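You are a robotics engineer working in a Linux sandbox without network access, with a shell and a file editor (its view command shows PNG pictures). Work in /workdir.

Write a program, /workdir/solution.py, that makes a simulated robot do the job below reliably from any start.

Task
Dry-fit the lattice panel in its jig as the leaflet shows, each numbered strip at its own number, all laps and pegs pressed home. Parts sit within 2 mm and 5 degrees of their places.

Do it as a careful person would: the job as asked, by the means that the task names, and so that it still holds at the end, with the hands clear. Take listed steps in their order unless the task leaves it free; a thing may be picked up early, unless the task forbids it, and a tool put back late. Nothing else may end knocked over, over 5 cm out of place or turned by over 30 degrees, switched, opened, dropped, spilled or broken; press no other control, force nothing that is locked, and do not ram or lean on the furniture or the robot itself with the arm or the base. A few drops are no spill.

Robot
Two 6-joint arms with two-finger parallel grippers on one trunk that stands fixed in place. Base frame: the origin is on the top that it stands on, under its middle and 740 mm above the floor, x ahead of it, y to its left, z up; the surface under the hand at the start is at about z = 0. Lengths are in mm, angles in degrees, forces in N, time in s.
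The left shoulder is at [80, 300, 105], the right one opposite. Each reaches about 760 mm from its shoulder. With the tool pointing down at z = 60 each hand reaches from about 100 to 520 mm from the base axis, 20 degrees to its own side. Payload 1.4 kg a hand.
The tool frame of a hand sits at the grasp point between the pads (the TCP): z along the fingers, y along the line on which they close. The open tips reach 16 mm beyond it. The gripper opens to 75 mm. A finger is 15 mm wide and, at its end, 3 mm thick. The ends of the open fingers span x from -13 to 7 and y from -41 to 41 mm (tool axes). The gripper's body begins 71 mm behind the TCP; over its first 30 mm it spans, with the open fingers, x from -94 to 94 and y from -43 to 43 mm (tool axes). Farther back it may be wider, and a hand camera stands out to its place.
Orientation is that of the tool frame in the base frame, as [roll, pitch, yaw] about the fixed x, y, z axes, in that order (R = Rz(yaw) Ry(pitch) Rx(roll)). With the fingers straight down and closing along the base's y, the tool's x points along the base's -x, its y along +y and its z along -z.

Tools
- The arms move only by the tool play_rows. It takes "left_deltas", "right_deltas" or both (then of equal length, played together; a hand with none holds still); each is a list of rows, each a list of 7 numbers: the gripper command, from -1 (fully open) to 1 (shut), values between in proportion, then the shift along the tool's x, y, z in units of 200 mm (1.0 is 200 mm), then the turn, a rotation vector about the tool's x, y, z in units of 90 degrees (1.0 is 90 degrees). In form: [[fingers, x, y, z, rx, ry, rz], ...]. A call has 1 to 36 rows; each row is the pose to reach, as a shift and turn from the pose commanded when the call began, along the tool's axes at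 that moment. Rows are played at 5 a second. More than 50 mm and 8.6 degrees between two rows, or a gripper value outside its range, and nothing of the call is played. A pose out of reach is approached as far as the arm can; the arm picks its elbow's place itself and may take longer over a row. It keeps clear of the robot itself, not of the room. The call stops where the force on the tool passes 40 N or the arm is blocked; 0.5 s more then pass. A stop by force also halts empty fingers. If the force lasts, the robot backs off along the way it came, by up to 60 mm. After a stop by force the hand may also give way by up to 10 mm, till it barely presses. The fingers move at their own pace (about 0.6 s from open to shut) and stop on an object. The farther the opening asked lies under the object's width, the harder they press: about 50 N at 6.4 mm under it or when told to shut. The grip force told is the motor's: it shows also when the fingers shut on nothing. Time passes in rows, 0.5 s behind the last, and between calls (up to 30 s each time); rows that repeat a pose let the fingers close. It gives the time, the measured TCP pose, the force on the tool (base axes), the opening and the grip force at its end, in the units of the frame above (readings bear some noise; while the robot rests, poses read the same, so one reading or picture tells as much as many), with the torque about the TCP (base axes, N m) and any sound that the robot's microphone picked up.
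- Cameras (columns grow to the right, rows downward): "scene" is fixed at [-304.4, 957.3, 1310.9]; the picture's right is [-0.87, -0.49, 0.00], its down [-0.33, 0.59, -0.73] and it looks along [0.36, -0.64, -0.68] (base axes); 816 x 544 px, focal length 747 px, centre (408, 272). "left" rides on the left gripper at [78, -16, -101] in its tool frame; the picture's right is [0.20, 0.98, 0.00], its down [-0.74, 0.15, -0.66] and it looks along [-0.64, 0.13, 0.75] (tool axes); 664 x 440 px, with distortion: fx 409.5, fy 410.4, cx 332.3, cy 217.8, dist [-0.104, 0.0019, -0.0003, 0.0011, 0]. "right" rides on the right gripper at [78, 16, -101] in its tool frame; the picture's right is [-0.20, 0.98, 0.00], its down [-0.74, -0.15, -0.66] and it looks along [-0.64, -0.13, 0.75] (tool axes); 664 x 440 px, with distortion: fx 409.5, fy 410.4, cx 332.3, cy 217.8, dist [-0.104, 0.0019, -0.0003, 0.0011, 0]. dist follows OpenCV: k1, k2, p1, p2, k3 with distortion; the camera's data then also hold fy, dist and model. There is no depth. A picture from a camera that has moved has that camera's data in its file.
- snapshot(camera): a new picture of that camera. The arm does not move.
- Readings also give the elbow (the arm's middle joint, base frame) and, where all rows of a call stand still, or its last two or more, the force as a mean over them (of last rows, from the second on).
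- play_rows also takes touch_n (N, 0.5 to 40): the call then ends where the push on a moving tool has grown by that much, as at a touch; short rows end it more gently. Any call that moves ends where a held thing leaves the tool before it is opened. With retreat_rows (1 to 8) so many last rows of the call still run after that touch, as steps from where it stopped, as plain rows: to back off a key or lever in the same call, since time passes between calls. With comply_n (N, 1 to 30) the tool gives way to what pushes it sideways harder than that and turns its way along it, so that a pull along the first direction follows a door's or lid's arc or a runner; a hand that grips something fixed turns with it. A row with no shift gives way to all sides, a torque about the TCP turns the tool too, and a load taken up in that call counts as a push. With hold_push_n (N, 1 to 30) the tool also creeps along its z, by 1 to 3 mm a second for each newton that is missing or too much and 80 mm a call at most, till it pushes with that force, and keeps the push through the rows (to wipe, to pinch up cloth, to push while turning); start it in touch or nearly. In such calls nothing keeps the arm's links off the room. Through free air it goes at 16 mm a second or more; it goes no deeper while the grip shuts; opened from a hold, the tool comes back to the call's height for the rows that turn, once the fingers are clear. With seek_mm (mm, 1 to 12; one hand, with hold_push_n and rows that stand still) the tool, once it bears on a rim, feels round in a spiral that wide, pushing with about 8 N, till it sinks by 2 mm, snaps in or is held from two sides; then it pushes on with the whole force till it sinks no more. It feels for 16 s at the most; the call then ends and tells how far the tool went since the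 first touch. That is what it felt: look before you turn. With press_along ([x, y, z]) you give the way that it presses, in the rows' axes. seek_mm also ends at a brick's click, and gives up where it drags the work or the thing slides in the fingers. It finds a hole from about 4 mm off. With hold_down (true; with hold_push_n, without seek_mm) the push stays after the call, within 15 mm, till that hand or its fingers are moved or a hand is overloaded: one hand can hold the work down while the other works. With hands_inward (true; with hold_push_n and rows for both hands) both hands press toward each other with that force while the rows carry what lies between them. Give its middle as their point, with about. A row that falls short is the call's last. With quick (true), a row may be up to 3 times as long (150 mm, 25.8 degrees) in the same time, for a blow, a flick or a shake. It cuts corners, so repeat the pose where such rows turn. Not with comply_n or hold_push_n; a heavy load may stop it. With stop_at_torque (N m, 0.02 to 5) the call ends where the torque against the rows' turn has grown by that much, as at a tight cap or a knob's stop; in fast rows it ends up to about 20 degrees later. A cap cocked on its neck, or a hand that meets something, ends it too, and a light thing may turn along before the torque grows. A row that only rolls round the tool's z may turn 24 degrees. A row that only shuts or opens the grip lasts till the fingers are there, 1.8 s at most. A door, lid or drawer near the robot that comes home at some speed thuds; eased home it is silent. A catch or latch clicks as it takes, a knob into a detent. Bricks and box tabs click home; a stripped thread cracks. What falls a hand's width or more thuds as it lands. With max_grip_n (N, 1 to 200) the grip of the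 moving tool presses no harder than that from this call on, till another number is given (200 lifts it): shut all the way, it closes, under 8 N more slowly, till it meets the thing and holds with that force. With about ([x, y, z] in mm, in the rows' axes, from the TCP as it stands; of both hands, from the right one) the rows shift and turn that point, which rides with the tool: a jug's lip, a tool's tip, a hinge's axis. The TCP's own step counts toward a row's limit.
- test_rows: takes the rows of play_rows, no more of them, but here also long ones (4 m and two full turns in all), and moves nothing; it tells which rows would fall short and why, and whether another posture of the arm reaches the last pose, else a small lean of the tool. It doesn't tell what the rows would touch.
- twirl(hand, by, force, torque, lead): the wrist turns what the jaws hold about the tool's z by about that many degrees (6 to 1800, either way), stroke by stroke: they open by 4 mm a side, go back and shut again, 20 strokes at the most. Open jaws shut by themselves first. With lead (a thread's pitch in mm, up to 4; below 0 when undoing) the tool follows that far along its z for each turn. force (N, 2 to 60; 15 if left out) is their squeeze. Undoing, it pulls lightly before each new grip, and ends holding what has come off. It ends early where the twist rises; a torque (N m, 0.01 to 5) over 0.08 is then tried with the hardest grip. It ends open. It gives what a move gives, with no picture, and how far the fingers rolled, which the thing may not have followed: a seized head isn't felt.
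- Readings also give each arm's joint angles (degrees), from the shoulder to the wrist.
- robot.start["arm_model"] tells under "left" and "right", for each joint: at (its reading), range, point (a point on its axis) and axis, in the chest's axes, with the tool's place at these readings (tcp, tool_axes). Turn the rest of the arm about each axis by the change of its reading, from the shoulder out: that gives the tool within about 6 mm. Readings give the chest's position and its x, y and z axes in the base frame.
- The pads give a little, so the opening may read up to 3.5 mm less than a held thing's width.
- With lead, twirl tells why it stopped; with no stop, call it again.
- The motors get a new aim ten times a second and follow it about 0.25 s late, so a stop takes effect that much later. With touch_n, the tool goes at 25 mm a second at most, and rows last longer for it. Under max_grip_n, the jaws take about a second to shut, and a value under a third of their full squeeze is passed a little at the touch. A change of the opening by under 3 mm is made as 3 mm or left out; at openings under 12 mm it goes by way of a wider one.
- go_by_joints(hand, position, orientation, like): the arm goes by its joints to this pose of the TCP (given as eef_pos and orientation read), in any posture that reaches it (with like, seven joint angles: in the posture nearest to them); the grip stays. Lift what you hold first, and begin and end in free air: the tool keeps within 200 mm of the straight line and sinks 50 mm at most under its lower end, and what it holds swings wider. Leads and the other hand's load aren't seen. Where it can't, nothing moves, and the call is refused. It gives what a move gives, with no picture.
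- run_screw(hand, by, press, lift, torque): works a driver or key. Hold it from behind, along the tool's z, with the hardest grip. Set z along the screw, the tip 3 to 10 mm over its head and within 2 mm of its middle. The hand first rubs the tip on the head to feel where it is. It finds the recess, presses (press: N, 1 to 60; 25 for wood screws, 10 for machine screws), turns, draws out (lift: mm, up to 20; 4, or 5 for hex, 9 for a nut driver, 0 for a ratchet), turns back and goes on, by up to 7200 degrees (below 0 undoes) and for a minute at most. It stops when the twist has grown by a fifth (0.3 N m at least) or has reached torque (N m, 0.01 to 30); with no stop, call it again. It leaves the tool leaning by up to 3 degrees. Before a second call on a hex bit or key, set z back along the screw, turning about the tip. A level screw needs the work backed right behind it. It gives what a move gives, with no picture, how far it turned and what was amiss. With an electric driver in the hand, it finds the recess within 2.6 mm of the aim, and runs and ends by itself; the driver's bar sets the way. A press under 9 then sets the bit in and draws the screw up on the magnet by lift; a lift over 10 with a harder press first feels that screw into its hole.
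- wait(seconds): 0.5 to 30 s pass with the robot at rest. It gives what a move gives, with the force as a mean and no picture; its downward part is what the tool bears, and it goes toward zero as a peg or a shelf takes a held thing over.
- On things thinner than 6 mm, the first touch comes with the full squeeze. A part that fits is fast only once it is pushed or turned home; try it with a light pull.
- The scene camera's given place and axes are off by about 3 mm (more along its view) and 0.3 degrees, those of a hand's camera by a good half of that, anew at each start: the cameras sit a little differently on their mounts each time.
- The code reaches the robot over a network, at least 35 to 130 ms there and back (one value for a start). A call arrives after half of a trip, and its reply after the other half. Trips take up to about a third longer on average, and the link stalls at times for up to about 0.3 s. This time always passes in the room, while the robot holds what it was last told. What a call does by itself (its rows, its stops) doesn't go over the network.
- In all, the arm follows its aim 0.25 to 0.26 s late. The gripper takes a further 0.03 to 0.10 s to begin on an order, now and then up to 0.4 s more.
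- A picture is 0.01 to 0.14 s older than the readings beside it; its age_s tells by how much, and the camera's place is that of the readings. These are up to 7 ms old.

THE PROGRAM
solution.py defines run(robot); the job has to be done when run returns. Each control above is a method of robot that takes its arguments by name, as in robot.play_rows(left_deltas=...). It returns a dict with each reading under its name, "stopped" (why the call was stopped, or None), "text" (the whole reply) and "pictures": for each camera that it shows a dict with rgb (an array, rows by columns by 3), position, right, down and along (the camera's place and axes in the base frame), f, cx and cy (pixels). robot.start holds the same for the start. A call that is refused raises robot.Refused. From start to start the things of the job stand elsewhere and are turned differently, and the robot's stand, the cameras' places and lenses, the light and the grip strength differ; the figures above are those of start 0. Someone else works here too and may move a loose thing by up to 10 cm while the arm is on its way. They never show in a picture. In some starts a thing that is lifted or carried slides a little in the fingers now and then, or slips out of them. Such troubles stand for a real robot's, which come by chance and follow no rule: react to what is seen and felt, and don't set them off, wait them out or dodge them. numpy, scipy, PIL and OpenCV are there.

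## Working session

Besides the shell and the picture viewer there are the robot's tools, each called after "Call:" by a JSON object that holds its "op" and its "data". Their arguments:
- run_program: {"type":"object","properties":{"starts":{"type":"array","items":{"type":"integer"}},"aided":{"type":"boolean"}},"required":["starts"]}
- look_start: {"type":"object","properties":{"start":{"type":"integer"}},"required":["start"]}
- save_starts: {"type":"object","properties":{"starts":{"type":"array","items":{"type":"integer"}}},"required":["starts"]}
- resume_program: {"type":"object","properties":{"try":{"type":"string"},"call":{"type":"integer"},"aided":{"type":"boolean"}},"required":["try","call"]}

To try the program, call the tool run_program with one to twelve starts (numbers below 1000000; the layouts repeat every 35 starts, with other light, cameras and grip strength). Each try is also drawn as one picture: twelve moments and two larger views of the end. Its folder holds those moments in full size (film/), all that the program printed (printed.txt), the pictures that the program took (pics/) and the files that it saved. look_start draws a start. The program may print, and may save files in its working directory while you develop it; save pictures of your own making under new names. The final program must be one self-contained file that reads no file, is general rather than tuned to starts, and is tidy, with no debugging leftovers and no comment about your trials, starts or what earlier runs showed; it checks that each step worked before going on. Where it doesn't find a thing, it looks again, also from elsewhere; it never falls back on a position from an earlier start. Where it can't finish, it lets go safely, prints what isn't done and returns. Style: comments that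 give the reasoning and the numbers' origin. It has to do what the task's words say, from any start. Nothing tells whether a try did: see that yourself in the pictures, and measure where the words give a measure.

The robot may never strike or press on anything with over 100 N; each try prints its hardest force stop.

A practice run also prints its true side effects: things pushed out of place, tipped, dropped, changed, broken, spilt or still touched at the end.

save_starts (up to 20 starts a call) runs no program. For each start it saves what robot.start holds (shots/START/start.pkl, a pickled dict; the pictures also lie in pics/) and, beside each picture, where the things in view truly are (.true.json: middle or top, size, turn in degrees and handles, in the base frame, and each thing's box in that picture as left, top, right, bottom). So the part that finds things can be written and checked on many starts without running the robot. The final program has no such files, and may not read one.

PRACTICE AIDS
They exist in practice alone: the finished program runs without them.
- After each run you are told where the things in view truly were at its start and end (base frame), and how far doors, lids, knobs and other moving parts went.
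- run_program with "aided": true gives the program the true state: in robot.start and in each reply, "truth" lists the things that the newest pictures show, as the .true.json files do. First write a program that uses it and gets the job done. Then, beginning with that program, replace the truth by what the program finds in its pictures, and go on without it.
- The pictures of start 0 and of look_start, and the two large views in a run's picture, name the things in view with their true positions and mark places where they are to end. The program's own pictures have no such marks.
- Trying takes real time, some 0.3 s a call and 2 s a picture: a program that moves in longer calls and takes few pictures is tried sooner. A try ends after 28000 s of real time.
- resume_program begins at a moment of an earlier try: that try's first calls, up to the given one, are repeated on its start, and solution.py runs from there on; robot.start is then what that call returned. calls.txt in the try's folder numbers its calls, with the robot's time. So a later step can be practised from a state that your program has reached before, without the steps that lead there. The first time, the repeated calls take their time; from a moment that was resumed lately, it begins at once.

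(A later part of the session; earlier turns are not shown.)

Call:
{"op": "resume_program", "data": {"try": "017_start3", "call": 190}}

```text
start 3: the program ran to its end; ended at 754 s after 123 calls; force stops 0; side effects: none; picture: runs/018_start3/film.png
truly, at the start (base frame, mm): frame stile middle [321.0, -219.0, 8.0], turned -5.0 degrees; frame rail middle [352.0, -410.0, 8.0], turned 60.0 degrees; frame stile middle [346.0, -291.0, 8.0], turned -2.0 degrees; frame rail middle [513.0, -419.0, 8.0], turned -45.0 degrees; numbered cross strip middle [147.0, 181.0, 9.0], turned -69.0 degrees; numbered cross strip middle [253.0, 305.0, 16.0], turned -90.0 degrees; numbered cross strip middle [310.0, 222.0, 9.0], turned 6.0 degrees; numbered cross strip middle [335.0, 305.0, 16.0], turned -90.0 degrees; numbered cross strip middle [376.0, 305.0, 16.0], turned -90.0 degrees; numbered cross strip middle [417.0, 305.0, 16.0], turned -90.0 degrees; numbered cross strip middle [458.0, 305.0, 16.0], turned -90.0 degrees; long notched strip middle [461.0, 15.0, 16.0], turned -90.0 degrees; long notched strip middle [499.0, 15.0, 16.0], turned -90.0 degrees; corner peg middle [267.0, 420.0, 23.0], turned -90.0 degrees; corner peg middle [312.0, 420.0, 23.0], turned -90.0 degrees; corner peg middle [357.0, 420.0, 23.0], turned -90.0 degrees
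truly, at the end (base frame, mm): frame stile middle [243.0, 15.0, 20.0], turned -90.0 degrees; frame rail middle [311.0, 172.0, 20.0], turned -180.0 degrees; frame stile middle [377.0, 15.0, 20.0], turned 90.0 degrees; frame rail middle [310.0, -142.0, 20.0], turned 0.0 degrees; numbered cross strip middle [147.0, 181.0, 9.0], turned -69.0 degrees; numbered cross strip middle [253.0, 305.0, 16.0], turned -90.0 degrees; numbered cross strip middle [310.0, 222.0, 9.0], turned 6.0 degrees; numbered cross strip middle [335.0, 305.0, 16.0], turned -90.0 degrees; numbered cross strip middle [376.0, 305.0, 16.0], turned -90.0 degrees; numbered cross strip middle [417.0, 305.0, 16.0], turned -90.0 degrees; numbered cross strip middle [458.0, 305.0, 16.0], turned -90.0 degrees; long notched strip middle [461.0, 15.0, 16.0], turned -90.0 degrees; long notched strip middle [499.0, 15.0, 16.0], turned -90.0 degrees; corner peg middle [267.0, 420.0, 23.0], turned -90.0 degrees; corner peg middle [312.0, 420.0, 23.0], turned -90.0 degrees; corner peg middle [357.0, 420.0, 23.0], turned -90.0 degrees
0,6.2 | 1.6,1.2,6.0 | -0.9,-0.8,6.8 | 3.7,-2.4,6.1 | -1.8,1.4,1.5 | -0.8,0.0,0.0 [ 0.1   1.13 -0.08] [0.3 3.3 4.5]
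    218 push (0, 0, -6) [-0.55  0.83 -1.52  0.41  0.81 -0.05] [-0.7 -1.7  3.7]
       [-0.01  1.86  1.11  1.07  3.15  0.15] [0.06, -0.28, -0.01]
    219 push (0, 0, -12) [ 0.29  0.29 -2.84  0.49  0.7   0.01] [ 0.5 -0.4  9.5]
       [-0.05  3.78  2.57  1.86  5.32  0.19] [0.13, 0.02, 0.03]
    220 push (0, 0, -18) [ 2.49  0.43 -4.15  0.75  0.48  0.18] [ 0.7  0.3 15.9]
       [-0.2   5.85  3.8   2.52  7.44  0.21] [0.22, 0.23, 0.09]
    221 push (0, 0, -3) [ 1.8  -0.3  -1.27  0.52  0.78  0.12] [1.3 0.5 1.9]
       [-0.2   0.61  1.06  0.29  2.12  0.27] [0.04, -0.19, -0.02]
    224 in hand [ 0.01 -0.13 -0.14  0.05 -0.53  0.1 ] 0.42 62
trial [-1.16 -0.11 -0.06] -0.2,-1.5,16.7 | 3.9,0.2,6.5 | 2.8,0.4,6.0 | 3.4,-0.2,6.6 | -0.2,-1.2,6.7 | 0.3,-1.8,7.0 | 4.0,-0.8,6.1 | -1.6,-0.2,1.6 | -2.4,0.3,0.4 [ 0.41  0.61 -0.27] [-0.3  1.7  2.7]
    237 in hand [ 0.09  0.02  0.14  0.04 -0.29  0.02] 0.51 61
trial [0.21 0.52 0.07] 1.8,1.5,15.2 | 2.4,1.1,14.7 | 1.0,1.8,14.6 | 3.3,0.4,6.6 | 3.4,0.3,6.3 | 1.5,1.6,6.6 | 2.0,0.9,6.7 | 4.1,-2.1,6.7 | 3.0,-1.7,6.6 | 0.4,1.4,5.9 | -0.7,0.7,0.8 | -1.9,0.1,-0.3 [-0.05  0.74 -0.24] [-0.8  2.1  3.5]
    253 in hand [-0.02 -0.1   0.05  0.04 -0.5  -0.03] 0.47 61
trial [0.45 0.05 0.04] 0.7,0.7,13.0 | 1.5,1.9,6.5 | 1.3,1.9,5.9 | 0.4,1.5,7.1 | -0.8,2.3,7.2 | -1.4,2.1,7.2 | 0.9,-0.9,0.3 [ 0.31 -0.03  0.2 ] [0.7 5.3 1.8]
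    264 in hand [-0.   -0.02 -0.16  0.02  0.13  0.05] 0.5 60
trial [-0.5  -0.1   0.07] -0.5,-0.2,13.0 | 0.3,1.0,6.5 | 1.2,0.5,6.3 | 0.5,0.6,6.5 | 0.5,0.8,6.0 | -1.0,0.9,0.5 [ 0.53 -0.17 -0.08] [ 0.2 -3.2 -0.7]
    274 in hand [ 0.08  0.03 -0.01  0.03 -0.08  0.03] 0.48 60
trial [-0.33 -0.06  0.3 ] -0.4,0.2,14.0 | 1.5,0.6,6.8 | 1.5,0.9,6.4 | 1.5,0.7,6.7 | 2.3,-1.2,6.1 | 1.7,-0.1,0.4 [ 0.37 -0.38  0.15] [ 0.5 -1.9 -0.8]
    284 in hand [ 0.06 -0.02 -0.17  0.04  0.07  0.03] 0.49 59
trial [0.67 0.39 0.39] 1.6,1.2,14.9 | 1.1,1.8,14.5 | 2.2,1.4,14.6 | 3.5,1.2,14.1 | 3.0,-0.2,7.4 | 4.0,-0.5,6.2 | 2.6,-0.0,6.2 | 2.0,0.9,6.1 | 3.2,-2.9,6.8 | 3.5,-3.8,5.8 | 0.5,0.3,0.8 | -1.7,0.4,-0.6 [0.06 0.82 0.19] [-1.8  2.1  4.4]
    300 in hand [-0.53 -0.   -0.2  -0.07  0.23  0.15] 0.51 59
trial [0. 0. 0.] -0.5,0.1,17.8 | 2.5,2.1,12.8 | 1.9,2.3,13.1 | 5.0,-0.3,5.9 | 4.6,0.2,5.2 | 3.9,-0.1,5.0 | 2.5,-0.6,5.4 | 1.0,0.5,1.3 | -0.6,0.8,-0.1 [ 0.54  0.61 -0.33] [-0.3 -1.7  1.9]
    313 result [-1.88  0.54  3.81 -0.11  2.23 -0.32] 0.47 124
ck 313
```

```bash
cd /workdir && wc -l src/*.py dev/*.py && cat dev/build.sh
```

```text
    68 src/a_geometry.py
   212 src/b_things.py
   231 src/c_vision.py
   341 src/d_arm.py
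   120 src/e_finding.py
   160 src/f_planning.py
   331 src/g_workshop.py
   145 src/h_handling.py
   101 dev/base.py
    44 dev/boot.py
    35 dev/cal0.py
    65 dev/dbg.py
    16 dev/e1.py
    15 dev/e2.py
    10 dev/e3.py
    24 dev/e4.py
     9 dev/fing.py
    52 dev/geo0.py
    18 dev/geo1.py
    14 dev/geo2.py
    61 dev/geo3.py
    39 dev/kin0.py
    32 dev/lib.py
    13 dev/mont.py
    34 dev/ovl.py
    16 dev/rect.py
    22 dev/stat.py
    18 dev/tri.py
   150 dev/vis0.py
     8 dev/x1.py
    14 dev/x2.py
    25 dev/x3.py
    61 dev/xlib.py
  2504 total
#!/bin/bash
# usage: dev/build.sh [dev files to append]  -> solution.py
cd /workdir; cat src/[a-z]_*.py "$@" > solution.py; python3 -m py_compile solution.py && rm -rf __pycache__
```

```bash
cd /workdir && cat src/a_geometry.py src/b_things.py src/c_vision.py
```

```text
"""Dry-fits the lattice panel: stiles, rails, pegs, numbered cross strips, long strips.

Lengths are in mm, angles in degrees, forces in N. The world frame is the jig's: its origin lies
on the bench under the jig's middle, y runs along the stiles toward number 1, and z is up.
"""
import itertools

import cv2
import numpy as np
from scipy.optimize import linear_sum_assignment
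from scipy.spatial import ConvexHull
from scipy.spatial.transform import Rotation

# ------------------------------------------------------------------------------------------------
# Poses (4 x 4 matrices; all helpers also take stacks of them)
# ------------------------------------------------------------------------------------------------

X, Y, Z = range(3)
norm = np.linalg.norm


def pose(place=(0, 0, 0), axes=np.eye(3)):
    place = np.asarray(place, float)
    T = np.zeros(np.broadcast_shapes(place.shape[:-1], np.shape(axes)[:-2]) + (4, 4))
    T[..., :3, :3], T[..., :3, 3], T[..., 3, 3] = axes, place, 1
    return T


def shift(x=0, y=0, z=0):
    return pose(np.stack(np.broadcast_arrays(x, y, z), -1))


def turn(axis, degrees):
    c, s = np.cos(np.radians(degrees)), np.sin(np.radians(degrees))
    i, j = (axis + 1) % 3, (axis + 2) % 3
    T = np.zeros(np.shape(c) + (4, 4))
    T[..., i, i], T[..., i, j], T[..., j, i], T[..., j, j] = c, -s, s, c
    T[..., axis, axis] = T[..., 3, 3] = 1
    return T


def inv(T):
    axes = np.swapaxes(T[..., :3, :3], -1, -2)
    return pose(-(axes @ T[..., :3, 3:])[..., 0], axes)


def apply(T, points):
    """Maps points (N x 3) by a pose, or by each pose of a stack."""
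    moved = np.asarray(points, float) @ np.swapaxes(T[..., :3, :3], -1, -2)
    return moved + (T[:3, 3] if T.ndim == 2 else T[..., None, :3, 3])


def twist(x):
    """The pose of a shift x[:3] and a rotation vector x[3:]."""
    x = np.asarray(x, float)
    axes = Rotation.from_rotvec(np.radians(x[..., 3:]).reshape(-1, 3)).as_matrix()
    return pose(x[..., :3], axes.reshape(x.shape[:-1] + (3, 3)))


def untwist(T):
    vector = Rotation.from_matrix(T[..., :3, :3].reshape(-1, 3, 3)).as_rotvec(degrees=True)
    return np.concatenate([T[..., :3, 3], vector.reshape(T.shape[:-2] + (3,))], -1)


def variances(*deviations):
    return np.diag(np.square(deviations, dtype=float))


# ------------------------------------------------------------------------------------------------
# The kit and the room. All sizes were measured in pictures from the robot's cameras.
# ------------------------------------------------------------------------------------------------

BENCH, PINE, PLY, WOOD, DOWEL, INK, STEEL, HOLE, BLACK, PAPER = range(10)
COLOURS = np.array([(100, 104, 102), (178, 152, 88), (182, 165, 128), (135, 90, 68),
                    (160, 120, 82), (100, 84, 40), (125, 125, 112), (45, 30, 24), (50, 50, 48),
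                    (170, 170, 160)], float)

PITCH = 36        # of the lattice
TALLY = 3.7       # from one tally bar to the next, on the jig and on the strips
FLOOR = 12        # the jig's floor
FENCE = 18        # top of its fences
FRAME = 28        # top of stiles and rails in the jig
POCKET = (83.5, 173.5)
BENCH_AREA = (-395, 425, -600, 600)


class Shape:
    """Convex pieces to draw, points on their edges to measure, and blocks to keep clear of."""

    def __init__(self):
        self.pieces, self.blocks = [], []
        self.corners = np.zeros((0, 3))
        self.edges = np.zeros((0, 7))  # point, direction, material if it outlines a flat mark

    def hull(self, corners, material):
        corners = np.asarray(corners, float)
        planes = np.unique(ConvexHull(corners).equations.round(6), axis=0)
        self.pieces.append((corners, planes, material))
        self.corners = np.vstack([self.corners, corners])

    def line(self, a, b, step=3.1, mark=-1):
        a, b = np.array(a, float), np.array(b, float)
        count = max(1, round(norm(b - a) / step))
        rows = [np.r_[a + (b - a) * (k + .5) / count, (b - a) / norm(b - a), mark]
                for k in range(count)]
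        self.edges = np.vstack([self.edges, rows])

    def loft(self, rings, material, step=3.1):
        """A convex piece through polygons of equally many corners."""
        self.hull(np.vstack(rings), material)
        for ring in rings:
            for a, b in zip(ring, np.roll(ring, 1, 0)):
                self.line(a, b, step)
        for lower, upper in zip(rings, rings[1:]):
            for a, b in zip(lower, upper):
                self.line(a, b, step)

    def box(self, xs, ys, zs, material, step=3.1):
        outline = [(xs[0], ys[0]), (xs[1], ys[0]), (xs[1], ys[1]), (xs[0], ys[1])]
        self.loft([[(x, y, z) for x, y in outline] for z in zs], material, step)

    def disc(self, x, y, z, radius, material):
        rim = circle(radius, z) + (x, y, 0)
        for a, b in zip(rim, np.roll(rim, 1, 0)):
            self.line(a, b, mark=material)


def circle(radius, z):
    angles = np.radians(np.arange(0, 360, 30))
    return np.c_[radius * 1.02 * np.cos(angles), radius * 1.02 * np.sin(angles), np.full(12, z)]


def lands(half, cuts, width):
    """The stretches of -half..half that are left between cuts of that width."""
    ends = [-half] + [cut + side * width / 2 for cut in cuts for side in (-1, 1)] + [half]
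    return list(zip(ends[::2], ends[1::2]))


def block(xs, ys, zs):
    """An obstacle: pose of its middle, half sizes, and a radius that it is blown up by."""
    return pose(np.mean([xs, ys, zs], 1)), np.ptp([xs, ys, zs], axis=1) / 2, 0


def capsule(a, b, radius):
    a, b = np.array(a, float), np.array(b, float)
    axes = np.linalg.svd((b - a)[None])[2].T
    return pose((a + b) / 2, axes), np.array([norm(b - a) / 2, 0, 0]), radius


NUMBER_Y = {n: (4 - n) * PITCH for n in range(1, 8)}
CROSS_SLOTS = [shift(25 + 41 * k, 290, 7) @ turn(Z, 90) for k in range(-3, 4)]
LONG_SLOTS = [shift(170 + 19 * k, 0, 7) @ turn(Z, 90) for k in (-1, 1)]
PEG_SLOTS = [shift(25 + 45 * k, 405, 5) for k in (-1.5, -.5, .5, 1.5)]
CORNERS = [shift(x, y, FLOOR) for y in (-157, 157) for x in (67, -67)]


def jig_shape():
    shape = Shape()
    base = (-111.5, 111.5), (-189.5, 189.5), (0, FLOOR)
    shape.box(*base, PLY, 6)
    shape.blocks.append(block(*base))
    for side in (-1, 1):
        for axis, outer, half in ((X, 109.5, 187.5), (Y, 187.5, POCKET[X])):
            inner = POCKET[axis]  # with a lead-in chamfer, 1.6 wide and 2.1 high
            profile = np.array([(inner, FLOOR), (outer, FLOOR), (outer, FENCE),
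                                (inner + 1.6, FENCE), (inner, FENCE - 2.1)]) * (side, 1)
            shape.loft([np.insert(profile, 1 - axis, end, 1) for end in (-half, half)], PINE, 5)
            spans = [(side * inner, side * outer), (-half, half)][::1 - 2 * axis]
            shape.blocks.append(block(*spans, (FLOOR, FENCE)))
        for y in (-165.2, 165.2):
            shape.disc(side * 97.5, y, FENCE, 3.6, STEEL)
        for number, middle in NUMBER_Y.items():
            for y in middle + TALLY * (np.arange(number) - (number - 1) / 2):
                shape.line((side * 87, y, FENCE), (side * 92, y, FENCE), 2.5, INK)
    return shape


def rack_shape(slots, half_x, half_y, half_slot):
    """A board of 12 mm with slots along y, 7.5 wide and 5 deep."""
    shape = Shape()
    x, y = np.mean(slots, 0)[:2, 3]
    xs = (x - half_x, x + half_x)
    shape.box(xs, (y - half_y, y + half_y), (0, 7), PINE, 6)
    shape.blocks.append(block(xs, (y - half_y, y + half_y), (0, 12)))
    for a, b in lands(half_x, [slot[0, 3] - x for slot in slots], 7.5):
        shape.box((x + a, x + b), (y - half_slot, y + half_slot), (7, 12), PINE, 6)
    for side in (-1, 1):
        shape.box(xs, (y + side * half_slot, y + side * half_y), (7, 12), PINE, 6)
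    return shape


def peg_block_shape():
    shape = Shape()
    spans = (-65, 115), (389, 421), (0, 16)
    shape.box(*spans, PINE, 4)
    shape.blocks.append(block(*spans))
    return shape


def leaflet_shape():
    """The leaflet leans back behind the long strips. It only hides things and is in the way."""
    shape = Shape()
    shape.hull([(x, y, z) for x, z in ((212, 0), (390, 260), (425, 260), (425, 0))
                for y in (-220, 220)], PAPER)
    face = shift(215) @ turn(Y, 36) @ shift(60, 0, 150)
    shape.blocks.append((face, np.array([60, 218, 155]), 0))
    return shape


def room_shape():
    shape = Shape()
    far = (-2000, 2000)
    shape.blocks = [block(far, far, (-200, 0)),                 # the bench
                    block((428, 900), far, far),                # the wall behind the leaflet
                    block(far, (-1200, -608), far),             # the wall beside the loose parts
                    block((-220, 430), (625, 1500), (0, 50)),   # the kit on the next table
                    block((200, 430), (690, 1500), (0, 260))]   # and its leaflet
    return shape


def frame_shape(half, shoulder, notches, lap):
    """A stile or rail: 32 x 16, notches 7 deep on its +y side, a half lap at each end."""
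    shape = Shape()
    shape.box((-shoulder, shoulder), (-16, 9), (0, 16), WOOD)
    for xs in lands(shoulder, notches, 7.2):
        shape.box(xs, (9, 16), (0, 16), WOOD)
    for side in (-1, 1):
        shape.box((side * shoulder, side * half), (-16, 16), lap, WOOD)
        shape.disc(side * (half - 16), 0, lap[1], 4.1, HOLE)
    return shape


def strip_shape(half, notches, back, teeth):
    """A strip of 6 x 18 on edge: unbroken over the heights of back, notched over those of teeth."""
    shape = Shape()
    shape.box((-half, half), (-3, 3), back, WOOD)
    for xs in lands(half, notches, 6.8):
        shape.box(xs, (-3, 3), teeth, WOOD)
    return shape


def peg_shape():
    shape = Shape()
    shape.loft([circle(2.8, 0), circle(4, 1.5), circle(4, 33.5), circle(2.8, 35)], DOWEL)
    return shape


class Kind:
    """A kind of part. Its frame lies under its middle, with x along its length.

    holds: where along x the fingers find unbroken sides; depth: how far down they may reach
    before a rack or fence is in the way; alike: the turns that leave the part as it was.
    """

    def __init__(self, name, count, shape, holds, depth, alike):
        self.name, self.count, self.shape = name, count, shape
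        self.holds, self.depth, self.alike = holds, depth, alike
        self.length, self.width, self.height = np.ptp(shape.corners, axis=0)
        self.weight = 5.5e-6 * self.length * self.width * self.height  # hardwood, less the notches
        shape.blocks.append(block(*zip(shape.corners.min(0), shape.corners.max(0))))


SEVEN, TWO = sorted(NUMBER_Y.values()), (-PITCH / 2, PITCH / 2)
STILE = Kind('stile', 2, frame_shape(173, 140.6, SEVEN, (0, 8)),
             (-90, -54, -18, 18, 54, 90), 8, turn(Z, [0]))
RAIL = Kind('rail', 2, frame_shape(83, 50.4, TWO, (8, 16)), (-36, 0, 36), 8, turn(Z, [0]))
PEG = Kind('peg', 4, peg_shape(), (0,), 14, turn(Z, np.arange(0, 360, 15)))
CROSS = Kind('cross strip', 7, strip_shape(57.5, TWO, (0, 8.7), (8.7, 18)),
             (-34, -5, 0, 5, 34), 10.5, turn(Z, [0, 180]))
LONG = Kind('long strip', 2, strip_shape(147.5, SEVEN, (9.3, 18), (0, 9.3)),
            (-90, -54, -18, 18, 54, 90), 10.5, turn(Z, [0, 180]))
KINDS = (STILE, RAIL, PEG, CROSS, LONG)
SLOTS = {CROSS: CROSS_SLOTS, LONG: LONG_SLOTS, PEG: PEG_SLOTS}

FIXTURE = [(shape, pose()) for shape in (
    jig_shape(), rack_shape(CROSS_SLOTS, 140, 66, 59.5), rack_shape(LONG_SLOTS, 30, 162, 149.5),
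    peg_block_shape())]
LEAFLET, ROOM = (leaflet_shape(), pose()), (room_shape(), pose())


# ------------------------------------------------------------------------------------------------
# Pictures: casting rays at the model, and fitting its edges to those in a picture.
# A "thing" is a pair (shape, pose); "xy" is a ray's direction in the camera's axes, at z = 1.
# ------------------------------------------------------------------------------------------------

LUMA = np.array([.299, .587, .114])
# Brightness and two colour differences; those are weighted up as wood differs mainly in hue.
YCC = np.array([LUMA, 3 * ((1, 0, 0) - LUMA), 2 * ((0, 0, 1) - LUMA)])
TONES = COLOURS @ YCC.T
RANDOM = np.random.default_rng(0)


class View:
    """One picture. told: the camera's pose as reported; camera: its best known world pose."""

    def __init__(self, picture):
        self.rgb = picture['rgb'].astype('f4')
        self.ycc = cv2.transform(self.rgb, YCC)
        self.f = picture['f']
        self.size = np.array(self.rgb.shape[1::-1])
        self.matrix = np.array([[self.f, 0, picture['cx']],
                                [0, picture.get('fy', self.f), picture['cy']], [0, 0, 1]])
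        self.dist = np.array(picture.get('dist', np.zeros(5)), float)
        axes = np.array([picture['right'], picture['down'], picture['along']]).T
        self.told = self.camera = pose(picture['position'], Rotation.from_matrix(axes).as_matrix())
        self.hand = []  # the gripper and what it holds, where they show in the picture
        soft = np.log(cv2.GaussianBlur(self.rgb, (0, 0), .7) + 4)
        self.hue = soft[..., :2] - soft[..., 1:]  # log of red / green and of green / blue
        self.grey = np.zeros(2)                   # the hue that the grey bench has here

    def pixel(self, xy):
        x, y = xy[..., 0], xy[..., 1]
        k1, k2, p1, p2 = self.dist[:4]
        r2 = np.minimum(x * x + y * y, 2.5)  # the polynomial folds back far outside the picture
        radial = 1 + k1 * r2 + k2 * r2 * r2
        bent = np.stack([x * radial + 2 * p1 * x * y + p2 * (r2 + 2 * x * x),
                         y * radial + 2 * p2 * x * y + p1 * (r2 + 2 * y * y)], -1)
        return bent * self.matrix.diagonal()[:2] + self.matrix[:2, 2]

    def inside(self, xy, border=3):
        pixel = self.pixel(xy)
        return ((pixel >= border) & (pixel <= self.size - 1 - border)).all(-1)

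    def project(self, points):
        local = apply(inv(self.camera), points)
        return local[..., :2] / np.maximum(local[..., 2:], 1), local[..., 2]

    def grid(self, step):
        """The rays of every step-th pixel, as rows by columns."""
        pixels = np.stack(np.meshgrid(*(np.arange(0., n, step) for n in self.size)), -1)
        rays = cv2.undistortPoints(pixels.reshape(-1, 1, 2), self.matrix, self.dist)
        return rays.reshape(pixels.shape)

    def sample(self, image, xy):
        """The image's values along rays that are given as rows by columns."""
        return cv2.remap(image, self.pixel(xy).astype('f4'), None, cv2.INTER_CUBIC,
                         borderMode=cv2.BORDER_REPLICATE)

    def redness(self):
        """About 0.28 on the parts, 0.16 on the pegs, and under 0.09 on jig, racks and bench."""
        return ((self.hue - self.grey) @ (1, -.35)).astype('f4')

    def yellowness(self):
        """About 0.35 on pine, 0.15 on plywood, and 0 on the bench."""
        return ((self.hue - self.grey) @ (-.35, 1)).astype('f4')

    def on_plane(self, xy, z):
        rays = np.c_[xy, np.ones(len(xy))] @ self.camera[:3, :3].T
        return self.camera[:3, 3] + rays * (z - self.camera[2, 3]) / np.minimum(rays[:, 2:], -1e-3)


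def cast(camera, things, xy, shrink=0.):
    """For each ray: depth, material, how far the face points up, and which thing it meets."""
    rays = np.c_[xy, np.ones(len(xy))]
    depth = -(camera[2, 3] + shrink) / np.minimum(rays @ camera[2, :3], -1e-3)
    material, up, which = np.full(len(xy), BENCH), np.ones(len(xy)), np.full(len(xy), -1)
    world = inv(camera)

    def near(corners, x, y):
        if corners[:, 2].max() < 5:
            return np.zeros(0, int)
        spots = corners[:, :2] / np.maximum(corners[:, 2:], 1)
        low, high = spots.min(0), spots.max(0)
        return np.flatnonzero((x >= low[0]) & (x <= high[0]) & (y >= low[1]) & (y <= high[1]))

    for number, (shape, T) in enumerate(things):
        M = world @ T
        subset = near(apply(M, shape.corners), rays[:, 0], rays[:, 1])
        if not len(subset):
            continue
        eye, x, y, local = inv(M)[:3, 3], rays[subset, 0], rays[subset, 1], rays[subset] @ M[:3, :3]
        for corners, planes, stuff in shape.pieces:
            j = near(apply(M, corners), x, y)
            if not len(j):
                continue
            slope = planes[:, :3] @ local[j].T
            slope[np.abs(slope) < 1e-9] = 1e-9
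            t = -(planes[:, :3] @ eye + planes[:, 3] + shrink)[:, None] / slope
            entries = np.where(slope < 0, t, -1e9)
            entry, leave = entries.max(0), np.where(slope > 0, t, 1e9).min(0)
            hit = (entry < leave) & (entry > 0) & (entry < depth[subset[j]])
            i = subset[j[hit]]
            depth[i], material[i], which[i] = entry[hit], stuff, number
            up[i] = planes[entries[:, hit].argmax(0), :3] @ T[2, :3]
    return depth, material, up, which


def heights_of(things, points):
    """How high the things reach over some points."""
    far = 1e6
    xy = points.reshape(-1, 3)[:, :2] * (1, -1) / far
    return far - cast(shift(z=far) @ turn(X, 180), things, xy)[0]


class Edges:
    """The points on a group's edges that should show, with the colour step across each."""

    def __init__(self, view, group, others, limit=900):
        camera, things = view.camera, group + others
        rows = np.vstack([np.c_[apply(T, shape.edges[:, :3]), shape.edges[:, 3:6] @ T[:3, :3].T,
                                shape.edges[:, 6]] for shape, T in group])
        xy, depth = view.project(rows[:, :3])
        along = rows[:, 3:6] @ camera[:3, :3]
        along = along[:, :2] - xy * along[:, 2:]
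        keep = np.flatnonzero((depth > 30) & view.inside(xy, 4) & (norm(along, axis=1) > .25))
        keep = keep[cast(camera, things, xy[keep], .15)[0] > depth[keep]]
        rows, xy, depth, along = rows[keep], xy[keep], depth[keep], along[keep]
        along /= norm(along, axis=1, keepdims=True)
        across = along[:, ::-1] * (-1, 1)

        # Paint the model at four spots across the edge. Light comes from above, so upright faces
        # are about half as bright. Only a clear step with nothing else close to it is of use.
        spots = xy[:, None] + np.array([-2.6, -.7, .7, 2.6])[:, None] / view.f * across[:, None]
        behind, material, up, _ = (a.reshape(-1, 4)
                                   for a in cast(camera, things, spots.reshape(-1, 2)))
        tone = TONES[material] * (.48 + .52 * up.clip(0, 1))[..., None]
        mark = rows[:, 6].astype(int)
        tone[mark >= 0, :2] = TONES[mark[mark >= 0], None]
        steps = np.diff(tone, axis=1) / ((tone[:, 1:, :1] + tone[:, :-1, :1]) / 2 + 10)
        size = norm(steps, axis=2)
        keep = np.flatnonzero((size[:, 1] > .3) & (size[:, ::2].max(1, initial=0) < .2)
                              & (behind.min(1, initial=1e9) > depth - 12))
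        if len(keep) > limit:
            keep = keep[np.linspace(0, len(keep) - 1, limit).astype(int)]
        self.view, self.count = view, len(keep)
        self.points, self.xy, self.depth = rows[keep, :3], xy[keep], depth[keep]
        self.along, self.across = along[keep], across[keep]
        self.step, self.thin = steps[keep, 1], mark[keep] == INK

    def jacobian(self, frame):
        """Pixels that each point moves across its edge for a twist of the group about frame."""
        gradient = np.c_[self.across, -(self.across * self.xy).sum(1)]
        gradient = gradient * (self.view.f / self.depth[:, None]) @ self.view.camera[:3, :3].T
        gradient = gradient @ frame[:3, :3]
        return np.c_[gradient, np.radians(np.cross(apply(inv(frame), self.points), gradient))]

    def search(self, reach):
        """For each point, the four best fitting steps within reach: score and offset (pixels)."""
        view = self.view
        offsets = np.arange(-reach - 3, reach + 4)
        rays = self.xy[:, None] + offsets[:, None] * self.across[:, None] / view.f
        line = sum(view.sample(view.ycc, rays + t * self.along[:, None] / view.f)
                   for t in (-1, 0, 1)) / 3
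        change = line[:, 4:] - line[:, :-4]  # the cameras blur colour more than brightness
        change[..., 0] = line[:, 3:-1, 0] - line[:, 1:-3, 0]
        change[self.thin] = ((line[:, 4:] + line[:, :-4]) / 2 - line[:, 2:-2])[self.thin]
        level = np.maximum(line[:, 3:-1, 0] + line[:, 1:-3, 0], 0) / 2 + 10
        wanted = self.step.copy()
        wanted[self.thin, 1:] = 0
        wanted /= norm(wanted, axis=1, keepdims=True) + 1e-9
        response = np.einsum('nkc,nc->nk', change, wanted)
        agreement = (response / (norm(change, axis=2) + .1)).clip(0, 1) ** 3
        strength = (response / level - .04) / (.3 * norm(self.step, axis=1, keepdims=True))
        a, b, c = response[:, :-2], response[:, 1:-1], response[:, 2:]
        score = ((b >= a) & (b > c) & view.inside(rays[:, 3:-3], 2)) * \
            (strength.clip(0, 1) * agreement)[:, 1:-1]
        offset = offsets[3:-3] + ((c - a) / (2 * np.maximum(2 * b - a - c, 1e-4))).clip(-.5, .5)
        best = np.argsort(-score, axis=1)[:, :4]
        return np.take_along_axis(score, best, 1), np.take_along_axis(offset, best, 1)


class Fit:
    """The twist x about frame that lays a rigid group of things on the picture.

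    prior: the covariance that x has beforehand. information: what the picture tells about x.
    share: how many of the count edge points were found, from 0 to about 0.85.
    """

    def __init__(self, view, group, others, frame, prior):
        self.x, self.information, self.share, self.count = np.zeros(6), np.zeros((6, 6)), 0., 0
        self.move = pose()
        for first in (True, False, False):
            edges = Edges(view, [(shape, self.move @ T) for shape, T in group], others)
            if edges.count < 8:
                self.share = self.count = 0
                return
            self.improve(edges, edges.jacobian(frame @ twist(self.x)), prior, first)
            self.move = frame @ twist(self.x) @ inv(frame)

    def improve(self, edges, J, prior, first):
        spread = np.percentile(np.sqrt(np.einsum('ni,ij,nj->n', J, prior, J)), 80)
        reach = int(np.clip(2.5 * spread, 4, 70)) if first else 4
        score, offset = edges.search(reach)
        guesses, widths = np.zeros((1, 6)), (1.5, 1, .7, .7)
        if reach > 4:
            # Notches and tallies repeat, so the nearest edge may be the wrong one: draw many
            # twists from the prior, and follow up those that bring most points near an edge.
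            guesses = RANDOM.multivariate_normal(np.zeros(6), prior, 80 * reach)
            guesses[0] = 0
            bins = np.arange(-reach - 8, reach + 9)
            nearness = (score[..., None] * np.exp(-(offset[..., None] - bins) ** 2 / 18)).max(1)
            index = (np.rint(guesses @ J.T).astype(int) - bins[0]).clip(0, len(bins) - 1)
            guesses = guesses[np.argsort(-nearness[np.arange(len(J)), index].sum(1))[:24]]
            widths = (4, 3, 3, 2, 2, 1.5, 1.5, 1, 1, .7)
        # Neighbouring points err alike: all together count as 40 at most, of 0.5 pixels each.
        noise, firmness = .25 * max(1, edges.count / 40), np.linalg.inv(prior)
        for width in widths:
            misses = offset - (guesses @ J.T)[..., None]
            weights = score * np.exp(-misses ** 2 / (2 * width ** 2))
            best = weights.argmax(2)[..., None]
            weights, misses = (np.take_along_axis(a, best, 2)[..., 0] for a in (weights, misses))
            information = (J.T * weights[:, None]) @ J / noise
            pull = (weights * misses) @ J / noise - (self.x + guesses) @ firmness
            guesses = guesses + np.linalg.solve(information + firmness, pull[..., None])[..., 0]
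        unlikely = np.einsum('hi,ij,hj->h', self.x + guesses, firmness, self.x + guesses)
        best = np.argmax(weights.sum(1) - 2 * noise * unlikely)
        self.x = untwist(twist(self.x) @ twist(guesses[best]))
        self.information, self.edges, self.weights = information[best], edges, weights[best]
        self.share, self.count = weights[best].mean(), edges.count
```

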